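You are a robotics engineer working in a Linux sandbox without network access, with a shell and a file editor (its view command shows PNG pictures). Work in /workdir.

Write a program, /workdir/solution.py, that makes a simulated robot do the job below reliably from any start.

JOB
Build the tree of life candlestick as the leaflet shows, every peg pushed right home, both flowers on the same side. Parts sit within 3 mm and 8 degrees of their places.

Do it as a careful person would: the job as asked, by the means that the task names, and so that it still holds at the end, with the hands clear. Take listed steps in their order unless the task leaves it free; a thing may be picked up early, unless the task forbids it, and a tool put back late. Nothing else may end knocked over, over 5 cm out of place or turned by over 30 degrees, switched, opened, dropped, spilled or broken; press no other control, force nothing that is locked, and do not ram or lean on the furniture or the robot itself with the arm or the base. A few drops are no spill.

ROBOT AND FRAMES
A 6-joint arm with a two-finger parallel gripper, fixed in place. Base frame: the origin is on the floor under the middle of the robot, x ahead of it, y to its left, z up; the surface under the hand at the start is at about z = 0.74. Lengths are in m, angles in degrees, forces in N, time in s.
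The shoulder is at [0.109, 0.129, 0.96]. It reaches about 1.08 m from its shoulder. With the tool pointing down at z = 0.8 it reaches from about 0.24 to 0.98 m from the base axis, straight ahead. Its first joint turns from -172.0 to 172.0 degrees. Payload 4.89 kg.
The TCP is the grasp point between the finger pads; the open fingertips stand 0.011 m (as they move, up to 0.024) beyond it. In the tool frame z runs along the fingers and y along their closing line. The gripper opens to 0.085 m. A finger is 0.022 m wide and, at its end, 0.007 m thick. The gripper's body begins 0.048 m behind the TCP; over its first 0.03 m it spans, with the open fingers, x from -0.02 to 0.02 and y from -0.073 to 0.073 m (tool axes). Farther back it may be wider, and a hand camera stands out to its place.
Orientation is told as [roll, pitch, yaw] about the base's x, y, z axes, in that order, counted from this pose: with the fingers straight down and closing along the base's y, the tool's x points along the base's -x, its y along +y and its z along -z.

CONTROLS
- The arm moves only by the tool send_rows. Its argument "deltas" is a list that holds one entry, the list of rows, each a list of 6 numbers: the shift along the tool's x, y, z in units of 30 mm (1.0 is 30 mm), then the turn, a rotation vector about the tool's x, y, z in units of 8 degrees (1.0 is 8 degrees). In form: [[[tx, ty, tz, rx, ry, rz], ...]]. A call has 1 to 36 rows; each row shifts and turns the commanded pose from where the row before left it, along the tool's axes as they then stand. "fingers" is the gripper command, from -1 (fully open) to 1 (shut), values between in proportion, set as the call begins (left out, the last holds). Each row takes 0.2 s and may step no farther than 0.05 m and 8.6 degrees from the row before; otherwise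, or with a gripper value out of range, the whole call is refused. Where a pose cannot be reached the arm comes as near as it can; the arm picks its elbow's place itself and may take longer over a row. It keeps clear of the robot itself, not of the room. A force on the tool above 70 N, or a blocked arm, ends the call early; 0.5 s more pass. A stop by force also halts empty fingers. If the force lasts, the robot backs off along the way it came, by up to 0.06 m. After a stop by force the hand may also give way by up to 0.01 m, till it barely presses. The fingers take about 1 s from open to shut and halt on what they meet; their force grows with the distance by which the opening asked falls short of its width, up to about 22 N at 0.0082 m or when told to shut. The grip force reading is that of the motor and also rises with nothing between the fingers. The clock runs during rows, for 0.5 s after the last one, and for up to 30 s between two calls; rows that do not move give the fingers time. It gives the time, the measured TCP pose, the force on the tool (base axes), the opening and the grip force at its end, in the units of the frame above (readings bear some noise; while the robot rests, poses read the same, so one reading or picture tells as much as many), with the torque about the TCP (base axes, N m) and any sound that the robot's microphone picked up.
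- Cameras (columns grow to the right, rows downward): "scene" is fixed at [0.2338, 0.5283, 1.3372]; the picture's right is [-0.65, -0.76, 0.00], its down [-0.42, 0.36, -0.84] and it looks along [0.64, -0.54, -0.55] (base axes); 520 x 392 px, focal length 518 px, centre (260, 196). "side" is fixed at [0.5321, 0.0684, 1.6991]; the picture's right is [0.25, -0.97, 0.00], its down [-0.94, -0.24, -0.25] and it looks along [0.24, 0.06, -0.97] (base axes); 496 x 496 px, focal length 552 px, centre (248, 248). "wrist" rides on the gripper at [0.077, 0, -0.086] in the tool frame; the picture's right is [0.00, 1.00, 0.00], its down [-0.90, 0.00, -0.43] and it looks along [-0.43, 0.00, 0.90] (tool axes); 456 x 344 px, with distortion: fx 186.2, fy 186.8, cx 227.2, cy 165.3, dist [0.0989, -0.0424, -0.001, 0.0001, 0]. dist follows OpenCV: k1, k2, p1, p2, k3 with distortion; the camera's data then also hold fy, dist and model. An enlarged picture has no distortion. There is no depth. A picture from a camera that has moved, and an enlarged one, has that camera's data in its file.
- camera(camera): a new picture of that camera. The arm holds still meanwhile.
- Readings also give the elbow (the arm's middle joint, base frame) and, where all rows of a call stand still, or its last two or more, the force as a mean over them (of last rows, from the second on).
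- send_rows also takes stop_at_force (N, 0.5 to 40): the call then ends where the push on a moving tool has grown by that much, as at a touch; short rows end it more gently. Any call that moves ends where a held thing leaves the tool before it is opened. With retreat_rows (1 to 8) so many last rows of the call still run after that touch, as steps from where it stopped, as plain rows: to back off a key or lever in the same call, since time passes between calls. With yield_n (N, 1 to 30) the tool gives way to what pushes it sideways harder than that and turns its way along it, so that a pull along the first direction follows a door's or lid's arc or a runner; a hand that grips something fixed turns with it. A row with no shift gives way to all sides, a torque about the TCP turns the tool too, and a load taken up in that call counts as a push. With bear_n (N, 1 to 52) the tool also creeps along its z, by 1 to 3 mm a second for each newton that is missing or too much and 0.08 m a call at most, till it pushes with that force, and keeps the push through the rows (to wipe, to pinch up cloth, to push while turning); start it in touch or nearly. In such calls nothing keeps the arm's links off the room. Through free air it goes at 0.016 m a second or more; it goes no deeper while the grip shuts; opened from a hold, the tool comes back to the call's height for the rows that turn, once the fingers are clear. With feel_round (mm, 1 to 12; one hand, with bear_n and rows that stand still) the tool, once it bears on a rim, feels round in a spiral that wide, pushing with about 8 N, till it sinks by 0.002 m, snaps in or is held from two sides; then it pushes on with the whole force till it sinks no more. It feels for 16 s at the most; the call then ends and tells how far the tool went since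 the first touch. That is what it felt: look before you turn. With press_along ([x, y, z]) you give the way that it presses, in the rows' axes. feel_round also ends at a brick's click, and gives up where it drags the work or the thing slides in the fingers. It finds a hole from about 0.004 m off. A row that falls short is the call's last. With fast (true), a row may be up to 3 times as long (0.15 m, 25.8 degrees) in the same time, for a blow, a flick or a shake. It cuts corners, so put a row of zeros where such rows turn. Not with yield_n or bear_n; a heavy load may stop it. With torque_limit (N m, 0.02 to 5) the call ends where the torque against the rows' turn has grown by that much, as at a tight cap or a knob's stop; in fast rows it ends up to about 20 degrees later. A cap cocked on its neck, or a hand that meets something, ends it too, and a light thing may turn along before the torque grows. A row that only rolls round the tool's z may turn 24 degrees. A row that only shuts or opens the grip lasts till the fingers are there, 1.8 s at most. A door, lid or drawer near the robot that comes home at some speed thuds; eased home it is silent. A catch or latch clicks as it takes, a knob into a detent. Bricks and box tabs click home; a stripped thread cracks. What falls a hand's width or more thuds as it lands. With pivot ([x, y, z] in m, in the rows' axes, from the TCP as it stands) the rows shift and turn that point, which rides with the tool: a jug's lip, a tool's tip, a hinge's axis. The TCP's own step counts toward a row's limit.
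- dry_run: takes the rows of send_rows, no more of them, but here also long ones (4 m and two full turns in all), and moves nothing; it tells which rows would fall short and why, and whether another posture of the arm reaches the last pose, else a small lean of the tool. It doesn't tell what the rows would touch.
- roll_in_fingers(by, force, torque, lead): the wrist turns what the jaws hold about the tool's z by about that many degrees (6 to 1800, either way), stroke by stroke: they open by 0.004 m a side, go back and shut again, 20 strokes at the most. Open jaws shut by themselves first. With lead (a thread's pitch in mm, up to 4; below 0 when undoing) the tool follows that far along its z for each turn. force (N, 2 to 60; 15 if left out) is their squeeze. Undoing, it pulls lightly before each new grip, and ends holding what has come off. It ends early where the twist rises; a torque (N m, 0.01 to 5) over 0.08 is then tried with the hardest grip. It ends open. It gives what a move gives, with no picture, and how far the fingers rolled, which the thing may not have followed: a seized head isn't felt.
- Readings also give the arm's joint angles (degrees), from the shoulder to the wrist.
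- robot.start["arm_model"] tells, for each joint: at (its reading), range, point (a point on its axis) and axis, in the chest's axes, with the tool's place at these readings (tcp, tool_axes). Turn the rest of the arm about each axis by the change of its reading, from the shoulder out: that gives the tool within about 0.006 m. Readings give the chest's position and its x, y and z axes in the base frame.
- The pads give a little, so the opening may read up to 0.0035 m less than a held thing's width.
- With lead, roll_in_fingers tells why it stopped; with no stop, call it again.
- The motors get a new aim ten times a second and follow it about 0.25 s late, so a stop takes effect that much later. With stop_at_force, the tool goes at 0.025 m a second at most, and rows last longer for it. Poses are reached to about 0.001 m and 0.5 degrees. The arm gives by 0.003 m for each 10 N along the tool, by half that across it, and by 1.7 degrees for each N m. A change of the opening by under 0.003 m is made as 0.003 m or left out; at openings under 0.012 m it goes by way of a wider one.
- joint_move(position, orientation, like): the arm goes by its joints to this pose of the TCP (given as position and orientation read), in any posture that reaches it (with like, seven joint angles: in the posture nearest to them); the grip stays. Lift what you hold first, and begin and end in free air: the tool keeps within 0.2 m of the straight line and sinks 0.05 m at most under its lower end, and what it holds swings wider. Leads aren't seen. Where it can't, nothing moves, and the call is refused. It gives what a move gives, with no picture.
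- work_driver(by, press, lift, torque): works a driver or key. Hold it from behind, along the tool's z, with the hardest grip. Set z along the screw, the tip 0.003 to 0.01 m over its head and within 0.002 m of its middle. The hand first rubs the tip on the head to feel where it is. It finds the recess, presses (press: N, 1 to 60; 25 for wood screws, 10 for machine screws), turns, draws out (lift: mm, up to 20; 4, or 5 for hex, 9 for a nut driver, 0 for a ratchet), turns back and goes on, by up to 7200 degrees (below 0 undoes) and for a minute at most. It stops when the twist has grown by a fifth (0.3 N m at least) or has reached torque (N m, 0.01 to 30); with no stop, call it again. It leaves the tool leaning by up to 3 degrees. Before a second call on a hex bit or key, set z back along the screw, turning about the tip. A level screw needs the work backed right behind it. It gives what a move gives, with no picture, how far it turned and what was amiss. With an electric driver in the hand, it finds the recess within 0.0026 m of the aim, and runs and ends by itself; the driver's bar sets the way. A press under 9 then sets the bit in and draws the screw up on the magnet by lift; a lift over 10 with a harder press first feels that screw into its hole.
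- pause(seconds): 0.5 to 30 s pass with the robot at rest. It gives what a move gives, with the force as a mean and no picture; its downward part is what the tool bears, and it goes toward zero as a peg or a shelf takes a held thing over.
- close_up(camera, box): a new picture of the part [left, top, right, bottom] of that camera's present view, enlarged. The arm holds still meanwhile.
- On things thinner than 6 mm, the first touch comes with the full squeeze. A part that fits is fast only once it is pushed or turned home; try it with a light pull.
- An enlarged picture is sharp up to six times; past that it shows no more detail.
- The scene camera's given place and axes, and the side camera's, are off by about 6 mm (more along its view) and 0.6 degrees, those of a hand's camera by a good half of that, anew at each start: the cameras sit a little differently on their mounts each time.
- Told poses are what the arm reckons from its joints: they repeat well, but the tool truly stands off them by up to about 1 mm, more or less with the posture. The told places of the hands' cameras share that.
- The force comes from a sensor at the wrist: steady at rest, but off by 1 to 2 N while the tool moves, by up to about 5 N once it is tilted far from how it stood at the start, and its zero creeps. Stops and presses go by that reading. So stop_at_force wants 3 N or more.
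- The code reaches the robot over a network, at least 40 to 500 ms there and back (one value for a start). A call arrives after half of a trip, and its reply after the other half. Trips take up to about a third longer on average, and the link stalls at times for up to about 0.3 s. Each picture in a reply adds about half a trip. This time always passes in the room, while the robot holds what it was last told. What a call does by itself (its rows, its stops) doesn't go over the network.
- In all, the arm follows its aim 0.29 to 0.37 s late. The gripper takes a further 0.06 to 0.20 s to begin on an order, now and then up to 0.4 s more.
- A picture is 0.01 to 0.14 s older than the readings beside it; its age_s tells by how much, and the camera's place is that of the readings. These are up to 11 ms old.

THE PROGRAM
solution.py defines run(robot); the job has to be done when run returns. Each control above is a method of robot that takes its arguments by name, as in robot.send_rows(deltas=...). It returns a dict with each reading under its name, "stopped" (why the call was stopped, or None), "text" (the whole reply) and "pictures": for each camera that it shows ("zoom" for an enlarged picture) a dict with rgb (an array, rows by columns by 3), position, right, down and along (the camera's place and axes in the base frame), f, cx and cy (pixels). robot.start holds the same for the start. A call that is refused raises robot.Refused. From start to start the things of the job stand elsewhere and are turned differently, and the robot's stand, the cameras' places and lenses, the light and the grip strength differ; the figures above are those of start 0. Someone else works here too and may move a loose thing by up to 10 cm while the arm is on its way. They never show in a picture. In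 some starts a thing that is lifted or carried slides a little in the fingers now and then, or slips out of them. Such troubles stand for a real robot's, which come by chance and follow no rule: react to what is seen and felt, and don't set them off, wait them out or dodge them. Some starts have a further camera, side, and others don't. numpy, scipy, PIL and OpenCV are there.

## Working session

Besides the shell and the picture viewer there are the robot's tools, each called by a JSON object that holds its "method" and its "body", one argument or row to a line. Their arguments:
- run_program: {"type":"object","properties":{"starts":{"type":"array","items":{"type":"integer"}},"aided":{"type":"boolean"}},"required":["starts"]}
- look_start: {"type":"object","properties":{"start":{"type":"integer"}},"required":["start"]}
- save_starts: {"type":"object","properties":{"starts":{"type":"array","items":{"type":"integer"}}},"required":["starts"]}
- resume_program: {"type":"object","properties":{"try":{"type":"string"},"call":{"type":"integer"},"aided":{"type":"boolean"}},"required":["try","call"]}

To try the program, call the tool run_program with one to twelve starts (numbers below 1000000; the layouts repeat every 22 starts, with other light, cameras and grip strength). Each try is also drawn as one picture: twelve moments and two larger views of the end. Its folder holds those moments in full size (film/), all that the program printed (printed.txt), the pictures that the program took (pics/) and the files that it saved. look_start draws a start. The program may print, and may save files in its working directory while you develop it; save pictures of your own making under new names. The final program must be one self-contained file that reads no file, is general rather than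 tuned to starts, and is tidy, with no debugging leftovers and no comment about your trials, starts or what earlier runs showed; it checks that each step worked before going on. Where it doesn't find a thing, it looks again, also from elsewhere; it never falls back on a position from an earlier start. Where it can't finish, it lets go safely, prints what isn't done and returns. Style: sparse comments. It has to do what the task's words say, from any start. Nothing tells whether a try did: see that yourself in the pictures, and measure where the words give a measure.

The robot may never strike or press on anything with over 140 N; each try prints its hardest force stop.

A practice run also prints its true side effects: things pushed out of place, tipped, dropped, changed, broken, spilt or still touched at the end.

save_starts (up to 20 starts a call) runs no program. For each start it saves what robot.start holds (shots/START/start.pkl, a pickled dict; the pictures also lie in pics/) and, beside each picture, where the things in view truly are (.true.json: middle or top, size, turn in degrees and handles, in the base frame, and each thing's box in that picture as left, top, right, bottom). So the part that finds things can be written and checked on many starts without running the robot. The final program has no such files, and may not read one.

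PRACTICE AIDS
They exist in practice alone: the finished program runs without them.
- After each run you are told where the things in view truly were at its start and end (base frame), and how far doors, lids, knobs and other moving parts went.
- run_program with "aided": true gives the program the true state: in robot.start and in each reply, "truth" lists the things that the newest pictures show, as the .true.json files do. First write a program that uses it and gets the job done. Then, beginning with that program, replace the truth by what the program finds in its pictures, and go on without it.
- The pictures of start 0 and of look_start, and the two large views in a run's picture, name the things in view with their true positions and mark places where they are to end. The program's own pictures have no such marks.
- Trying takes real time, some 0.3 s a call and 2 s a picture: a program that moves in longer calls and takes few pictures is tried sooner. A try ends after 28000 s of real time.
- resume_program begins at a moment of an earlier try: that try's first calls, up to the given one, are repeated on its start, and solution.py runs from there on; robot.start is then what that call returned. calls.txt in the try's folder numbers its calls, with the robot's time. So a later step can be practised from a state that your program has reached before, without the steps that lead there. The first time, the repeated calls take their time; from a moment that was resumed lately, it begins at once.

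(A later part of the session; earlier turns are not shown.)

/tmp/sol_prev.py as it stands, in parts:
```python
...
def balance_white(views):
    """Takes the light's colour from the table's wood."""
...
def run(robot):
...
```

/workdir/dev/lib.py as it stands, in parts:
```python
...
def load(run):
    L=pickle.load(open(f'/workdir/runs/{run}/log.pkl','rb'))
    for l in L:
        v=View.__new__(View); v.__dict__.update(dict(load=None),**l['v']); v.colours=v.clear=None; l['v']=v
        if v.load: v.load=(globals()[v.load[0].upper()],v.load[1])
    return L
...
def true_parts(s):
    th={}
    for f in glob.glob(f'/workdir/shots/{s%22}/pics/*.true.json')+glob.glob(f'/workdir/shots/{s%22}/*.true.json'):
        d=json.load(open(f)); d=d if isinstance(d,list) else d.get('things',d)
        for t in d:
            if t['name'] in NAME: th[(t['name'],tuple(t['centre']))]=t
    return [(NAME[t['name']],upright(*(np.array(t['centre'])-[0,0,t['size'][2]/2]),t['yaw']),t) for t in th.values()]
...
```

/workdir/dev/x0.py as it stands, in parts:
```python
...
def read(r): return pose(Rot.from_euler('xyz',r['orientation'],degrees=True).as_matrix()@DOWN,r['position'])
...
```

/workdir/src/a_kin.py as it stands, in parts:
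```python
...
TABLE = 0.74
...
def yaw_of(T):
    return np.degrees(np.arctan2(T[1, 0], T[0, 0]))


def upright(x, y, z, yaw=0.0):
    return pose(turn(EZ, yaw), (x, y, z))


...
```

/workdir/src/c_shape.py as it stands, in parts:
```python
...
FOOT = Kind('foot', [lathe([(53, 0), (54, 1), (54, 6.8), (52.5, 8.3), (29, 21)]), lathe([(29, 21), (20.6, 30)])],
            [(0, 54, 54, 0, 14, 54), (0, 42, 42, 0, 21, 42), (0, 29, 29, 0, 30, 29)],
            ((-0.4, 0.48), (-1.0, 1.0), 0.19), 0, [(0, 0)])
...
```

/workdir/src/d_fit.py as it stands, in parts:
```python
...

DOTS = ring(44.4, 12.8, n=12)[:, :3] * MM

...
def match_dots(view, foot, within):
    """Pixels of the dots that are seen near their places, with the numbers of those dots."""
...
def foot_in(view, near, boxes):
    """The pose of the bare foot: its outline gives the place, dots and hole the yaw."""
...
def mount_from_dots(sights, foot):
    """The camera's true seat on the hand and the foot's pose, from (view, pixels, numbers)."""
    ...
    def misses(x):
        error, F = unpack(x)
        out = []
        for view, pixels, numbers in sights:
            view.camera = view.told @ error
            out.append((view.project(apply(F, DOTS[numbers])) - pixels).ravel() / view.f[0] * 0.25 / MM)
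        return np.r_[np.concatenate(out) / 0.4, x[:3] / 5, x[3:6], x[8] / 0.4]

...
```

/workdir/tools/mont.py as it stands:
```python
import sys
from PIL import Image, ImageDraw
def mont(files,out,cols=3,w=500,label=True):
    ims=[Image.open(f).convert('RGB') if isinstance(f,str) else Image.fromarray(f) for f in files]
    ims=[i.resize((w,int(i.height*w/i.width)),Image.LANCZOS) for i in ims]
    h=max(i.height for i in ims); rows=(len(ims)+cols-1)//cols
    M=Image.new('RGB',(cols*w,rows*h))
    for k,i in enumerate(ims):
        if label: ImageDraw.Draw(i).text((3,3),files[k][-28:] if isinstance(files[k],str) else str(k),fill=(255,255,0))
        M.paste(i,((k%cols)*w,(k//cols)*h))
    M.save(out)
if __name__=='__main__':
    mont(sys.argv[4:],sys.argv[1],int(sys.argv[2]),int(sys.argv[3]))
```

```bash
cd /workdir && cat src/i_*.py dev/refine.py dev/shapes2.py dev/t_cal.py
```

```text
# ---------------------------------------------------------------- building

SHORT = 4 * MM  # a flower is let go this far from home, and then pinched in
TRIALS = np.array([(0, 0), (1.2, 0), (-1.2, 0), (0, 1.1), (0, -1.1), (2.4, 0), (-2.4, 0), (1.2, 1.1), (-1.2, -1.1),
                   (1.2, -1.1), (-1.2, 1.1), (3.6, 0), (-3.6, 0)]) * MM


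def backed(tool, by):
    return shifted(tool, -by * tool[:3, 2])


class Job(Table):
    """Takes the parts and builds them in."""

    def __init__(self, robot):
        super().__init__(robot)
        self.held = self.seen = None

    def goals(self, step):
        """The poses in which a step's part may be let go."""
        seat = self.tree[step.parent].T @ step.seat
        if step.kind is FLOWER:
            return shifted(seat, SHORT * seat[:3, 2]) @ FLOWER.turns
        mouth = apply(seat, step.depth * EZ)
        return pose(self.tree['foot'].T[:3, :3], mouth - step.depth * EZ) @ step.kind.turns

    def free_spot(self, kind, near, boxes):
        """A bare place on the wooden table with room around it."""
        step = 0.01
        grid = level_grid(step, TABLE)
        wood = cv2.medianBlur((likeness(self.overview, grid, BARE)[0] > 0.4).astype(np.uint8), 5)
        room = np.min([box.distance(grid + 0.01 * EZ) for box in boxes], 0) - kind.radius
        edge = cv2.distanceTransform(wood, cv2.DIST_L2, 5) * step - kind.radius
        score = np.minimum(room, 0.07) + 0.7 * np.minimum(edge, 0.05) - 0.06 * np.linalg.norm(grid - near, axis=2)
        score -= np.clip(np.abs(np.hypot(grid[..., 0], grid[..., 1]) - 0.72) - 0.17, 0, None)
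        return grid[np.unravel_index(score.argmax(), score.shape)]

    def resting_poses(self, kind, near, boxes):
        """For each way in which a part can lie, the most upright first, its poses on a free spot."""
        x, y, _ = self.free_spot(kind, near, boxes)
        for rest in sorted(kind.rests, key=lambda rest: -rest[2, 2]):
            yield np.array([kind.lying(turn(EZ, yaw) @ rest @ twist[:3, :3], x, y, TABLE)
                            for yaw in range(0, 360, 30) for twist in (kind.turns if kind.fold else kind.turns[:1])])

    def fetch(self, step):
        """Takes a part for a step; one that cannot be taken fit for its seat is first laid down better."""
        kind = step.kind
        for _ in range(4):
            parts = [part for part in self.loose if part.kind is kind]
            if not parts:
                raise Trouble(f'no {kind.name} is found')
            part = max(parts, key=lambda p: p.T[2, 2])
            views = self.views_of([part], max(0.17, 2.8 * kind.radius), (15, 32))
            T, met = locate(kind, part.middle, views, self.boxes(part), [part.T])
            for v in views: keep(v, 'locate', kind=kind.name, T=T, start=part.T)  #DEV
            if met < 0.55:
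                raise Trouble(f'the {kind.name} is not where it was')
            print('  locate', show(T), f'met {met:.2f} moved {(T[:3, 3] - part.T[:3, 3]) * 1e3}')  #DEV
            part.T, goals, boxes = T, self.goals(step), self.boxes(part)
            plan = plan_grasp(kind, T, goals, (step.depth + 0.015) * goals[0][:3, 2], step.lean, boxes)
            if plan is not None:
                return self.take(part, *plan[1:])
            for goals in self.resting_poses(kind, part.middle, boxes):
                plan = plan_grasp(kind, T, goals, 0.03 * EZ, step.lean, boxes)
                if plan is not None:
                    break
            else:
                raise Trouble(f'the {kind.name} cannot be gripped where it is')
            self.take(part, *plan[1:])
            self.lay_down()
        raise Trouble(f'the {kind.name} does not come to lie well')

    def take(self, part, grasp, T, opening):
        arm, kind = self.arm, part.kind
        print('  grasp', show(grasp.tool), f'lean {np.degrees(np.arctan2(-grasp.tool[2, 0], -grasp.tool[2, 2])):.0f} open {opening * 1e3:.0f} tool', show(T @ grasp.tool))  #DEV
        part.T, views = T, []
        arm.fingers(opening)
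        self.go(backed(T @ grasp.tool, APPROACH))
        stiffness = spread(1, (0.7, 0.7, 2) if kind is CANDLE or settled(kind, T) is None else (0.3, 0.3, 2))
        for back in (0.03, 0, 0):
            views.append(arm.close_up(part.corners, 0.2))
            part.T, met = fit(kind, part.T, views, stiffness, self.boxes(part), belief=T)
            fresh = fit(kind, part.T, views[-1:], stiffness, self.boxes(part), (1,))[1]
            keep(views[-1], 'approach', kind=kind.name, T=part.T)  #DEV
            print('   near', f'met {met:.2f} {fresh:.2f}', (part.T[:3, 3] - T[:3, 3]) * 1e3, 'tool off', (inv(part.T @ grasp.tool) @ views[-1].tool)[:3, 3] * 1e3)  #DEV
            if fresh < 0.35:
                arm.line(backed(T @ grasp.tool, APPROACH))
                raise Trouble(f'the {kind.name} has moved')
            if not arm.line(backed(part.T @ grasp.tool, back) @ inv(views[-1].tool) @ arm.aim, 0.005, 2, stop_at_force=6):
                arm.line(backed(arm.aim, 0.05))
                raise Trouble(f'the hand met something on its way to the {kind.name}')
        arm.fingers(0, rest=3)
        say(arm, '   grip')  #DEV
        if abs(arm.width - grasp.width) > 0.004:
            arm.fingers(opening)
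            arm.line(backed(arm.aim, APPROACH))
            raise Trouble(f'the {kind.name} is not gripped')
        view = arm.close_up(part.corners, 0.12)
        axes = view.tool[:3, :3]
        self.seen = inv(view.tool) @ fit(kind, part.T, [view], spread((4, 1.5, 4), (3, 12, 3), axes), self.boxes(part))[0]
        held = fit(kind, part.T, [view], spread((0.4, 1.5, 0.4), (2, 0.8, 3), axes), self.boxes(part))[0]
        keep(view, 'gripped', kind=kind.name, T=held, before=part.T)  #DEV
        print('   held', show(inv(part.T) @ held), ' loose', show(inv(part.T) @ view.tool @ self.seen))  #DEV
        self.loose.remove(part)
        self.held = inv(view.tool) @ held
        arm.load, arm.opening = (kind, self.held), arm.width
        arm.line(shifted(arm.aim, 0.04 * EZ), 0.008, 1)

    def track(self):
        """Looks how the held part lies in the hand, and gives its pose."""
        arm = self.arm
        kind, H = arm.load
        view = arm.close_up(apply(arm.at @ H, kind.corners), 0.12)
        arm.check_hold()
        axes, boxes = view.tool[:3, :3], self.boxes()
        slope = axes @ turn(EY, np.degrees(np.arctan2(axes[2, 0], axes[2, 2])))
        T, met = fit(kind, view.tool @ self.seen, [view], spread((1.5, 0.5, 4), (1.5, 12, 1.5), slope), boxes, (5, 3.5, 2, 1.3, 1, 0.8))
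        change = inv(view.tool) @ T @ inv(self.seen)
        middle = apply(self.held, kind.middle)
        drift, sight = apply(change, middle) - middle, unit(middle - MOUNT[:3, 3])
        across = np.cross(drift, sight)[1]
        print('   track', f'met {met:.2f} across {across * 1e3:.2f} along {drift @ sight * 1e3:.2f}', np.degrees(rotvec(change[:3, :3])).round(1), end=' ')  #DEV
        if abs(across) > 0.6 * MM or abs(drift @ sight) > 2.5 * MM or gap(change, np.eye(4))[1] > 4:
            self.held, self.seen = change @ self.held, change @ self.seen
            print('SLID', end=' ')  #DEV
        T = fit(kind, view.tool @ self.held, [view], spread((0.2, 0.6, 0.2), (1, 0.4, 1), axes), boxes, (1.5, 1, 0.8))[0]
        keep(view, 'track', kind=kind.name, T=T)  #DEV
        print('tip', ((inv(view.tool) @ T)[:3, 3] * 1e3).round(2))  #DEV
        arm.load = kind, inv(view.tool) @ T
        return T

    def carry(self, target, step=0.006):
        """Moves the held part straight to a pose."""
        arm = self.arm
        arm.line(target @ inv(arm.at @ arm.load[1]) @ arm.aim, step, 3)

    def align(self, target):
        """Brings the held part's tip onto the line of a pose. The arm moves in whole millimetres; a slight tilt does the rest."""
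        arm, out = self.arm, target[:3, 2]
        self.carry(target)
        for _ in range(3):
            T = self.track()
            miss, lever = target[:3, 3] - T[:3, 3], (T[:3, 3] - arm.at[:3, 3]) @ out
            tilt = np.cross(out, miss) / lever
            print('   miss', show(inv(target) @ T))  #DEV
            if np.linalg.norm(miss) > 1.3 * MM or gap(T, target)[1] > 2 or np.linalg.norm(tilt) > np.radians(1.6):
                self.carry(target)
            elif np.linalg.norm(np.cross(out, miss)) > 0.3 * MM:
                arm.follow([pose(turn(tilt) @ arm.aim[:3, :3], arm.aim[:3, 3])], rest=2)
            else:
                break

    def sink(self, goal, push):
        """Lowers the held part till it bears; gives how far it then is above the goal."""
        arm, free, start = self.arm, self.arm.force, None
        for _ in range(60):
            left = (arm.at @ arm.load[1])[2, 3] - goal[2, 3]
            start = left if start is None else start
            aside, upward = (arm.force - free) * [1, 1, 0], arm.force[2] - free[2]
            print('    ', f'{left * 1e3:.1f}', (arm.force - free).round(1), ((arm.at @ arm.load[1])[:3, 3] - goal[:3, 3]).round(4)[:2] * 1e3)  #DEV
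            if upward > (push if left < 2 * MM else max(push, 2.2)) or left < -2.5 * MM:
                break
            stride = MM if start - left < 6 * MM else np.clip(int(left / MM) - 1, 1, 4) * MM
            give = 0.3 * MM * aside / max(1, np.linalg.norm(aside) / 2) * (np.linalg.norm(aside) > 0.7)
            arm.line(shifted(arm.aim, give - stride * EZ), rest=3)
        return left

    def release(self, rise=0.0):
        """Opens the hand and draws it back; gives the part as it was let go."""
        arm = self.arm
        if rise:
            arm.line(shifted(arm.aim, rise * EZ), rest=1)
        part = Part(arm.load[0], arm.at @ arm.load[1])
        arm.load = None
        arm.fingers(arm.width + 0.009, rest=2)
        arm.line(backed(arm.aim, 0.025), 0.005)
        arm.line(backed(arm.aim, 0.04), 0.012)
        return part

    def lay_down(self):
        """Sets the held part on a free spot, as upright as the grasp allows."""
        arm = self.arm
        kind, H = arm.load
        for goals in self.resting_poses(kind, arm.at[:3, 3] * [1, 1, 0] + TABLE * EZ, self.boxes()):
            if not kind.fold:
                goals = (goals[:, None] @ kind.turns).reshape(-1, 4, 4)
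            cost, number = best_pose(goals @ inv(H), arm.width, arm.width + 0.009, 0.03 * EZ, self.boxes())
            if np.isfinite(cost):
                break
        else:
            raise Trouble(f'there is no way to lay the {kind.name} down')
        self.go(shifted(goals[number] @ inv(H), 0.03 * EZ))
        self.align(shifted(goals[number], 0.005 * EZ))
        self.sink(goals[number], 1.0)
        self.loose.append(self.release())

    def measure(self, step, views):
        """Fits the part that takes the next one to pictures of its mouth."""
        parent = self.tree[step.parent]
        stiffness = spread((2.5, 2.5, 0.8), (0.05, 0.05, 0.05) if parent.kind is FOOT else (0.8, 0.8, 3))
        T, met = fit(parent.kind, parent.T, views, stiffness, self.boxes(parent), (4, 3, 2, 1.3, 1, 0.8))
        for v in views: keep(v, 'parent', kind=parent.kind.name, T=T)  #DEV
        print('   parent', f'met {met:.2f}', show(inv(parent.T) @ T))  #DEV
        if met < 0.4:
            raise Trouble(f'the {step.parent} is not where it was')
        parent.T = T

    def mouth_view(self, step):
        parent = self.tree[step.parent]
        mouth = apply(parent.T @ step.seat, step.depth * EZ)
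        reach = 0.06 if parent.kind is FOOT else 0.032
        return self.arm.close_up(mouth + np.clip(parent.corners - mouth, -reach, reach), 0.1)

    def build_in(self, step):
        """Puts the held part into its seat and lets it go there."""
        arm = self.arm
        goals = self.goals(step)
        out = goals[0][:3, 2]
        depth = step.depth - SHORT * (step.kind is FLOWER)
        rise = (depth + 0.015) * out
        cost, number = best_pose(goals @ inv(arm.load[1]), arm.width, arm.width + 0.008, rise, self.boxes())
        if not np.isfinite(cost):
            self.lay_down()
            raise Trouble(f'the {step.name} is not held fit for its seat')
        hover, views = shifted(goals[number] @ inv(arm.load[1]), rise), []
        for side, back in ((1, 0.045), (-1, 0.012)):
            for aside, more in ((0.035, 0), (0.03, 0.03), (0.015, 0.01), (0.03, 0.07)):
                T = shifted(hover, side * aside * hover[:3, 1] + (back + more) * out)
                if clearance(T, self.balls(), self.boxes())[0] > 0.008 and self.way_to(T) is not None:
                    self.go(T)
                    views.append(self.mouth_view(step))
                    break
        self.track()
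        self.go(shifted(goals[number] @ inv(arm.load[1]), rise))
        self.measure(step, views + [self.mouth_view(step)])
        self.track()
        sight = arm.at[:3, :3] @ MOUNT[:3, 2]
        along = unit(sight - (sight @ out) * out)
        self.carry(shifted(self.goals(step)[number], (depth + 0.007) * out))
        self.track()
        for a, b in TRIALS:
            offset = a * along + b * np.cross(out, along)
            goal = shifted(self.goals(step)[number], offset)
            self.align(goal @ pose(at=(depth + 0.0025) * EZ))
            if self.slide_in(step, number, offset) if step.kind is FLOWER else self.sink(goal, step.push) < 2.5 * MM:
                self.tree[step.name] = self.release(0.001 * (step.push > 2))
                return
            print('   JAM', a, b)  #DEV
            self.carry(self.goals(step)[number] @ pose(at=(depth + 0.004) * EZ))
            self.measure(step, views * (step.kind is not FLOWER) + [self.mouth_view(step)])
        self.carry(shifted(goal, rise))
        self.lay_down()
        raise Trouble(f'the {step.name} does not go in')

    def slide_in(self, step, number, offset):
        """Pushes a flower in sideways. The bough gives way rather than resists, so pictures tell how deep it is."""
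        arm, bough = self.arm, self.tree['bough']
        full, inside, stalls = step.depth - SHORT, -0.0025, 0
        while stalls < 2 and inside < full - MM:
            stride = 0.0045 if inside < -MM else 0.003
            goal = self.goals(step)[number]
            self.carry(shifted(goal, offset + max(full - inside - stride, -MM) * goal[:3, 2]), 0.002)
            view = self.mouth_view(step)
            starts = [bough.T @ upright(0, 0, 0, np.degrees(share * stride / step.seat[0, 3])) for share in (0, 0.5, 1)]
            stiffness = spread((1, 2, 0.25), (0.6, 0.6, 4), bough.T[:3, :3])
            T, met = max((fit(BOUGH, T, [view], stiffness, self.boxes(bough)) for T in starts + [bough.T @ pose(at=stride * EY)]),
                         key=lambda result: result[1])
            keep(view, 'parent', kind='bough', T=T)  #DEV
            if met < 0.5:
                return False
            bough.T = T
            goal = self.goals(step)[number]
            off = (view.tool @ arm.load[1] - goal)[:3, 3]
            before, inside = inside, full - off @ goal[:3, 2]
            stalls += inside < max(before + MM, 1.2 * MM)
            if inside > 2.5 * MM:
                offset = off - (off @ goal[:3, 2]) * goal[:3, 2]
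            print('   inside', f'{inside * 1e3:.1f} met {met:.2f}', (goal[:3, :3].T @ off)[:2] * 1e3, show(bough.T), arm.force)  #DEV
        return inside > 6 * MM

    def pinch(self, step):
        """Squeezes a flower home against the back of the bough, which also sets the bough square."""
        arm, flower, bough = self.arm, self.tree[step.name], self.tree['bough']
        square = pose(self.tree['foot'].T[:3, :3], bough.T[:3, 3])
        back = apply(square, [step.seat[0, 3], 0.008, step.seat[2, 3]])
        tools = []
        for lean, yaw in itertools.product((0, 15, -15, 30, -30), (0, 180)):
            rot = square[:3, :3] @ turn(EZ, yaw) @ turn(EY, -lean) @ DOWN
            tools.append(pose(rot, back - 0.014 * square[:3, 1] - (fingertip(0.03) - 0.008) * rot[:, 2]))
        cost, number = best_pose(np.array(tools), 0.03, 0.054, 0.02 * EZ, self.boxes(flower, bough))
        if not np.isfinite(cost):
            raise Trouble(f'the {step.name} cannot be pinched')
        tool = tools[number]
        arm.fingers(0.054)
        self.go(backed(shifted(tool, -0.003 * square[:3, 1]), 0.05))
        arm.line(shifted(tool, -0.003 * square[:3, 1]) @ inv(arm.picture().tool) @ arm.aim, 0.005, 1, stop_at_force=4)
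        for width in (0.046, 0.040, 0.036, 0.033, 0.030):
            middle = shifted(tool, -min(0.003, width / 2 - 0.0145) * square[:3, 1])
            arm.line(middle @ inv(arm.at) @ arm.aim)
            arm.fingers(width, rest=2)
            say(arm, '   pinch')  #DEV
        arm.fingers(0, rest=3)
        say(arm, '   pinch')  #DEV
        home = 0.026 < arm.width < 0.0305
        arm.fingers(0.04, rest=2)
        arm.line(backed(arm.aim, 0.05), 0.008)
        if not home:
            raise Trouble(f'the {step.name} is not pinched home')

    def inspect(self):
        """Checks the whole tree, twice if in doubt; what is not home counts as loose again."""
        self.arm.fingers(0.085)
        built = dict(self.tree)
        for distance, leans in ((0.27, (22, 40)), (0.24, (10, 31, 50))):
            self.tree = dict(built)
            views = self.views_of(list(built.values()), distance, leans)
            for v in views: keep(v, 'tree', tree={k: p.T for k, p in self.tree.items()})  #DEV
            astray = self.check_tree(views)
            if not astray:
                return
        self.loose += list(astray.values())
        raise Trouble(f'not home: {", ".join(astray)}')

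    def half_in(self, step):
        """A flower that already sticks in the step's hole, if there is one."""
        seat = self.tree[step.parent].T @ step.seat
        for part in self.loose:
            off = apply(inv(seat), part.middle)
            if part.kind is step.kind is FLOWER and np.hypot(*off[:2]) < 0.005 and angle(part.T[:3, 2], seat[:3, 2]) < 20:
                return part
        return None

    def do(self, step):
        print(f'== {step.name}', self.arm.last['clock'])  #DEV
        part = self.half_in(step)
        if self.arm.load is not None and (self.arm.load[0] is not step.kind or part is not None):
            self.lay_down()
        if part is not None:
            self.loose.remove(part)
            self.tree[step.name] = part
        else:
            if self.arm.load is None:
                self.fetch(step)
            self.build_in(step)
        if step.kind is FLOWER:
            self.pinch(step)
        self.inspect()

    def left_to_do(self):
        return [step for step in STEPS if step.name not in self.tree]

    def build(self):
        """Does the steps in their order; after any trouble it looks at everything anew."""
        for _ in range(14):
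            try:
                self.survey()
                if len(self.tree) > 1 and self.arm.load is None:
                    self.inspect()
                while self.left_to_do():
                    self.do(self.left_to_do()[0])
                return
            except Trouble as trouble:
                print(f'Looking again: {trouble}.')

    def withdraw(self):
        """Lets go of what is still held and takes the hand away from the work."""
        try:
            if self.arm.load is not None:
                self.lay_down()
            self.go(pose(DOWN, (0.55, -0.05, 1.15)))
        except Trouble as trouble:
            print(f'The hand stays where it is: {trouble}.')
exec(open('/workdir/dev/lib.py').read()+open('/workdir/dev/shapes2.py').read())
name=sys.argv[1]; kind=globals()[name.upper()]; runs=sys.argv[2:]
EP=[]  # episodes: list of (views, frames, T): pose in frame (identity or tool)
for run in runs:
    L=load(run); balance_white([l['v'] for l in L if l['tag']=='pan'][:4]); cur=None; n=0
    for i,l in enumerate(L):
        if l.get('kind')!=name: cur=None; continue
        key={'locate':'t','approach':'t','gripped':'g','track':'h','parent':'p'}.get(l['tag'])
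        if key is None or key=='g' or l['T'] is None: cur=None; continue
        if cur is None or cur['key']!=key: cur=dict(key=key,V=[],run=run,i=i); EP.append(cur)
        if key=='p' and cur['V'] and gap(cur['T'],l['T'])[0]>1e-9: continue
        v=l['v']; colours(v).like(kind.tint)
        if key=='h' and cur['V']: continue
        cur['V'].append(v); cur['T']=l['T']
    for l in L:
        if not any(l['v'] is v for e in EP for v in e['V']): l['v'].rgb=None
EP=[e for e in EP if e['key']=='h' or len(e['V'])>1]
U=[e for e in EP if e['key']=='t' and e['T'][2,2]<-.9]; EP=[e for e in EP if not any(e is u for u in U[3:])]
H=[e for e in EP if e['key']=='h']; EP=[e for e in EP if e['key']!='h']+H[::max(1,len(H)//12)]
print(len(EP),'episodes',''.join(e['key'] for e in EP))
keys=list(PAR[name]); x0=np.array([PAR[name][k] for k in keys],float); x=x0.copy(); fn=globals()[name+'_shape']
def shape(x): return [q*MM for q in fn(dict(zip(keys,x)))]
def others(v): return [] if v.load is None or v.load[0] is kind else v.load[0].boxes(v.tool@v.load[1])
for it,reach in enumerate([2,1.5,1,1,.8,.8]):
    S=shape(x); D=[shape(x+.1*e) for e in np.eye(len(x))]
    PR=np.array([400. if k in FIXED.get(name,()) else 25. if k[0]=='e' else 1. for k in keys]); A=np.diag(PR); b=-(x-x0)*PR; back=[]; res=[]; dr=[]
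    for e in EP:
        T=e['T']; c=apply(T,kind.middle); J=[];K=[];r=[];W=[]
        for v in e['V']:
            P,N=silhouette(S,T,v,others(v),300)
            if name=='candle' and e['key']=='t': ok=P[:,2]>.7605;P,N=P[ok],N[ok]
            if len(P)<8: continue
            px=v.project(P); slope=np.stack([((v.project(P+1e-4*u)-px)*N).sum(1) for u in np.eye(3)],1)/1e-4; sc=np.median(np.linalg.norm(slope,axis=1))
            o,plain=edges(v,kind,px,N,max(reach*MM*sc,1.5))
            def sup(S): return np.array([(h@N.T).max(0) for h,_ in hulls(S,T,v)])
            s0=sup(S); k=np.abs(s0-(px*N).sum(1)).argmin(0); n=np.arange(len(k))
            K.append(np.array([(sup(d)[k,n]-s0[k,n])/.1/sc*1e3 for d in D]).T)
            J.append(np.c_[slope/sc,np.cross(P-c,slope)/sc*1e3*np.pi/180]); r.append(o/sc*1e3); W.append((plain>.45)*min(1,60/len(P))/.04); dr.append((v,px,N,o,plain))
        if not J: back.append(None); continue
        J,K,r,W=np.vstack(J),np.vstack(K),np.concatenate(r),np.concatenate(W); res.append(r[W>0]); W=W/(1+(r/(.4*reach))**2)
        pr=np.array([.1,.1,.1,.3,.3,.1]); d=np.zeros(6)
        if e['key']=='t' and abs(T[2,2])>.995:
            pr[3:5]=30; d[3:5]=np.degrees(rotvec(swing(EZ*np.sign(T[2,2]),T[:3,2])))[:2]
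            lv=min((739.6,761.6,748.6),key=lambda z:abs(z-T[2,3]*1e3))
            if T[2,2]>0 and abs(lv-T[2,3]*1e3)<2.5: pr[2]=6; d[2]=T[2,3]*1e3-lv
        M=np.linalg.inv(J.T@(J*W[:,None])+np.diag(pr)); B=J.T@(K*W[:,None]); g=J.T@(W*r)-pr*d
        A+=K.T@(K*W[:,None])-B.T@M@B; b+=K.T@(W*r)-B.T@M@g; back.append((M,B,g,c))
    dx=np.linalg.solve(A,b); x+=dx
    for e,k in zip(EP,back):
        if k: M,B,g,c=k; m=M@(g-B@dx); e['T']=pose(turn(np.radians(m[3:])),c+m[:3]*MM)@pose(at=-c)@e['T']
    res=np.concatenate(res); print(it,'mad',np.median(abs(res)).round(3),'rms',res.std().round(3))
print({k:round(float(q),2) for k,q in zip(keys,x)}); print('sd',np.sqrt(np.diag(np.linalg.inv(A))).round(2))
print('z',[(e['key'],float(round(e['T'][2,3]*1e3,1))) for e in EP if e['key']!='h'])
out=[]
for v,px,N,o,sc in dr[::max(1,len(dr)//12)][:12]:
    lo,hi=px.min(0)-10,px.max(0)+10;c=(lo+hi)/2;z=440/(hi-lo).max()
    A=np.array([[z,0,228-c[0]*z],[0,z,228-c[1]*z]]);im=cv2.warpAffine((255*(v.rgb/255.)**.7).astype(np.uint8),A,(456,456),flags=cv2.INTER_CUBIC)
    for q,s in zip(px,sc): cv2.circle(im,tuple(((A[:,:2]@q+A[:,2])*16).round().astype(int).tolist()),12,(0,255,255) if s>.45 else (255,0,255),-1,cv2.LINE_AA,4)
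    out.append(im)
mont(out,f'/workdir/view/{name}.png',4,380,False)
def trunk_shape(p): return [brick(p['a0'],p['b0'],0,20,p['e0']),brick(p['a1'],p['b1'],p['z1'],p['z2'],p['e']),brick(p['a2'],p['a2'],70,p['z3'],p['e2'])]
def bough_shape(p):
    out=[brick(p['a'],p['b'],0,p['h'],p['e'])]
    for s in (-1,1):
        boss=post(p['rb'],-p['wb'],p['wb'],edge=p['eb'])[:,[0,2,1,3]]+[s*p['xb'],0,p['zb'],0]
        out+=[boss,rod((s*12,0,p['z0'],p['ra']),(s*36,0,p['za'],p['ra'])),rod((s*36,0,p['za'],p['ra']),(s*p['x2'],0,p['z2'],p['r2'])),rod((s*p['x2'],0,p['z2'],p['r2']),(s*p['x3'],0,p['z3'],p['r3'])),
              lathe([(p['r4'],p['z4']),(p['rc'],p['zc']),(p['rd'],p['top']-p['et']),(p['rd']-.3*p['et'],p['top']-.3*p['et']),(p['rd']-p['et'],p['top'])],s*p['xc'])]
    return out
def wreath_shape(p):
    c=ring(p['R'],0,n=24)[:,[0,2,1,3]]+[0,0,p['zc'],p['r']]
    return [brick(p['a'],p['b'],0,p['h'],p['e']),post(p['rt'],p['z1'],p['top'],edge=p['et'])]+[c[[k-1,k]] for k in range(24)]
def flower_shape(p):
    return [post(p['r'],0,20,edge=p['e']),rod((0,0,p['zc'],p['rc']))]+[egg(c[:3],(p['rp'],p['rp'],p['hp'])) for c in ring(p['R'],p['z'],n=6)]
def socket_shape(p): return [post(p['r'],0,14,edge=p['e']),lathe([(p['r1'],p['z1']),(p['R']-.3*p['eb'],p['z2']-.7*p['eb']),(p['R'],p['z2']),(p['R'],p['top']-p['et']),(p['R']-.3*p['et'],p['top']-.3*p['et']),(p['R']-p['et'],p['top'])])]
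def candle_shape(p): return [lathe([(p['r']-p['e'],0),(p['r'],p['e']),(p['r'],p['z1']),(p['r2'],p['z2'])])]
def bird_shape(p): return [post(p['r'],0,10,edge=p['e']),post(p['rc'],p['z1'],p['z1']+6,edge=1.2),egg((p['xb'],0,p['zb']),(p['a'],p['b'],p['c'])),rod((p['xh'],0,p['zh'],p['rh'])),rod((p['xh']+2,0,p['zb']+2,p['rn']),(p['xh'],0,p['zh']-2,p['rn']-1)),rod((p['x1'],0,p['zt1'],p['r1']),(p['x2'],0,p['zt2'],p['r2']))]
PAR=dict(
 trunk=dict(a0=9.9,b0=7,e0=1,a1=15,b1=9.9,z1=16.1,z2=75.9,e=3.8,a2=5.85,z3=122.2,e2=1.2),
 bough=dict(a=15.9,b=11.1,h=24.1,e=2.5,rb=11.4,wb=8.6,eb=4.4,xb=36.1,zb=12.9,z0=11.3,za=11.3,ra=7,x2=55.3,z2=14.7,r2=7,x3=65.8,z3=22.5,r3=7,r4=5.8,z4=19.2,xc=65.9,rc=10.8,rd=10.8,zc=23.2,top=43.2,et=1.8),
 wreath=dict(R=32.1,zc=51.4,r=6,a=11.9,b=11,h=23.9,e=2.5,rt=8.6,z1=77.9,top=94,et=1.5),
 flower=dict(r=3.8,e=.8,zc=23.5,rc=4.5,R=8.1,z=21.4,rp=4.8,hp=5.5),
 socket=dict(r=4.9,e=.8,r1=7.6,z1=9,R=12.9,eb=1.5,z2=14.5,top=26,et=1.4),
 candle=dict(r=6.5,e=.4,z1=54.3,r2=1.6,z2=60.5),
 bird=dict(r=4,e=.8,rc=7,z1=8.1,xb=-.2,zb=19.1,a=13.7,b=7.3,c=8.8,xh=-10,zh=29.8,rh=5.9,rn=5.5,x1=9.2,zt1=21.7,r1=3.8,x2=18.9,zt2=28.5,r2=2.5))
FIXED=dict(socket=('top',),flower=('zc','rc'))
exec(open('/workdir/dev/lib.py').read().replace("exec(_src+","exec(_src.replace('x[8] / 0.4','x[8] / 5')+"))
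for run in ['015_start%d'%s for s in (0,1,2,3,4,5,6,7,9,10)]+['017_start8']:
    L=load(run); P=[l['v'] for l in L if l['tag']=='pan'][:4]; balance_white(P); V=[l['v'] for l in L if l['tag']=='dots']
    if not V: print(run,set(l['tag'] for l in L)); continue
    for v in V: v.camera=v.told
    foot=[T for k,T,t in true_parts(int(run.split('start')[1])) if k is FOOT][0]; first=None; S=[]
    for v in V:
        seen=foot_in(v,foot,[])
        if seen is not None:
            if first is None: first=foot=seen
            seen=seen@upright(0,0,0,30*round((yaw_of(first)-yaw_of(seen))/30)); S.append((v,*match_dots(v,seen,.003)))
    e,F,m=mount_from_dots(S,upright(*foot[:2,3],TABLE,yaw_of(foot)))
    T,met=fit(FOOT,F,V,spread((4,4,4),.05))
    print(run,(e[:3,3]*1e3).round(1),'dots z',round(F[2,3]*1e3+12.8,2),round(m,2),'outline',((T-F)[:3,3]*1e3).round(2),round(T[2,3]*1e3,2),round(met,2))
```

```bash
cd /workdir && sed -i 's/DOTS = ring(44.4, 12.8, n=12)/DOTS = ring(44.4, 13.35, n=12)/; s#x\[3:6\], x\[8\] / 0.4\]#x[3:6], x[8]]#' src/d_fit.py && cat >> dev/lib.py <<'EOF'
def recal(L,run):
    balance_white([l['v'] for l in L if l['tag']=='pan'][:4]); V=[l['v'] for l in L if l['tag']=='dots'][:6]
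    for v in V: v.camera=v.told
    foot=[T for k,T,t in true_parts(int(run.split('start')[1])) if k is FOOT][0]; first=None; S=[]
    for v in V:
        seen=foot_in(v,foot,[])
        if seen is not None:
            if first is None: first=foot=seen
            seen=seen@upright(0,0,0,30*round((yaw_of(first)-yaw_of(seen))/30)); S.append((v,*match_dots(v,seen,.003)))
    e,F,m=mount_from_dots(S,upright(*foot[:2,3],TABLE,yaw_of(foot)))
    for l in L: l['v'].camera=l['v'].told@e
    return F
EOF
python3 - <<'EOF'
import re
s=open('/workdir/dev/refine.py').read()
s=s.replace("L=load(run); balance_white([l['v'] for l in L if l['tag']=='pan'][:4]); cur=None","L=load(run); Z0=recal(L,run)[2,3]*1e3; print(run,round(Z0,2)); cur=None")
s=s.replace("run=run,i=i)","run=run,i=i,z=Z0)")
s=s.replace("min((739.6,761.6,748.6),","min(e['z']+np.array((0,22,9)),")
s=s.replace("float(round(e['T'][2,3]*1e3,1))","float(round(e['T'][2,3]*1e3-e['z'],1))")
open('/workdir/dev/refine.py','w').write(s)
s=open('/workdir/dev/shapes2.py').read()
s=s.replace("top=26,et=1.4","top=26.8,et=1.8").replace("FIXED=dict(socket=('top',),flower=('zc','rc'))","FIXED=dict(socket=('top',),flower=('zc','rc'))")
open('/workdir/dev/shapes2.py','w').write(s)
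EOF
R="017_start8 022_start0 022_start1 022_start3"
(python3 dev/refine.py trunk $R | tail -n 8; python3 dev/refine.py bough $R | tail -n 4;  python3 dev/refine.py wreath 022_start3 | tail -n 4) > /tmp/r1.txt 2>&1 &
(python3 dev/refine.py flower $R | tail -n 4; python3 dev/refine.py socket 022_start3 | tail -n 4) > /tmp/r2.txt 2>&1; wait; cat /tmp/r1.txt /tmp/r2.txt
```

```text
1 mad 0.119 rms 0.276
2 mad 0.113 rms 0.216
3 mad 0.111 rms 0.214
4 mad 0.107 rms 0.197
5 mad 0.108 rms 0.198
{'a0': 9.97, 'b0': 6.76, 'e0': 1.35, 'a1': 14.93, 'b1': 9.95, 'z1': 16.83, 'z2': 76.54, 'e': 3.98, 'a2': 5.85, 'z3': 122.69, 'e2': 1.62}
sd [0.07 0.04 0.14 0.02 0.01 0.15 0.13 0.06 0.01 0.12 0.05]
z [('t', -1.0), ('p', 12.0), ('t', 12.6), ('t', -0.3), ('p', 12.1), ('t', -0.5), ('p', 11.6), ('t', -0.9), ('p', 11.6), ('p', 12.4), ('p', 12.4), ('p', 12.4), ('p', 12.3), ('p', 12.4)]
5 mad 0.149 rms 0.271
{'a': 15.83, 'b': 10.92, 'h': 25.57, 'e': 2.95, 'rb': 11.9, 'wb': 8.63, 'eb': 5.57, 'xb': 35.97, 'zb': 13.87, 'z0': 11.87, 'za': 12.34, 'ra': 6.88, 'x2': 54.57, 'z2': 15.63, 'r2': 6.97, 'x3': 66.72, 'z3': 22.9, 'r3': 6.7, 'r4': 6.09, 'z4': 19.27, 'xc': 65.84, 'rc': 10.82, 'rd': 10.96, 'zc': 25.78, 'top': 43.48, 'et': 1.15}
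sd [0.03 0.02 0.08 0.08 0.05 0.02 0.1  0.03 0.05 0.1  0.06 0.02 0.09 0.07 0.02 0.18 0.14 0.05 0.07 0.14 0.02 0.02 0.02 0.08 0.09 0.11]
z [('t', 21.4), ('p', 89.2), ('p', 88.7), ('t', 21.3), ('p', 89.0), ('t', 21.6), ('p', 89.6), ('t', 21.1), ('p', 88.9), ('p', 89.2), ('p', 88.8)]
5 mad 0.138 rms 0.285
{'R': 32.13, 'zc': 52.67, 'r': 6.05, 'a': 11.89, 'b': 10.87, 'h': 25.02, 'e': 2.46, 'rt': 8.71, 'z1': 79.22, 'top': 94.15, 'et': 1.44}
sd [0.02 0.17 0.01 0.05 0.09 0.28 0.16 0.08 0.22 0.23 0.19]
z [('t', 21.0)]
5 mad 0.109 rms 0.235
{'r': 3.74, 'e': 1.31, 'zc': 23.33, 'rc': 4.31, 'R': 8.08, 'z': 21.84, 'rp': 4.9, 'hp': 5.38}
sd [0.01 0.09 0.04 0.04 0.02 0.05 0.03 0.01]
z [('t', -1.4), ('t', -1.2), ('t', 1.9), ('t', -0.7), ('t', -0.8), ('t', -1.2), ('t', -1.1)]
5 mad 0.149 rms 0.272
{'r': 5.06, 'e': 0.94, 'r1': 8.67, 'z1': 9.23, 'R': 12.8, 'eb': 1.29, 'z2': 14.51, 'top': 26.79, 'et': 2.44}
sd [0.03 0.12 0.1  0.15 0.01 0.14 0.08 0.05 0.1 ]
z [('t', -0.4), ('t', -0.7), ('t', 24.9), ('t', 24.9), ('t', 25.1)]
```

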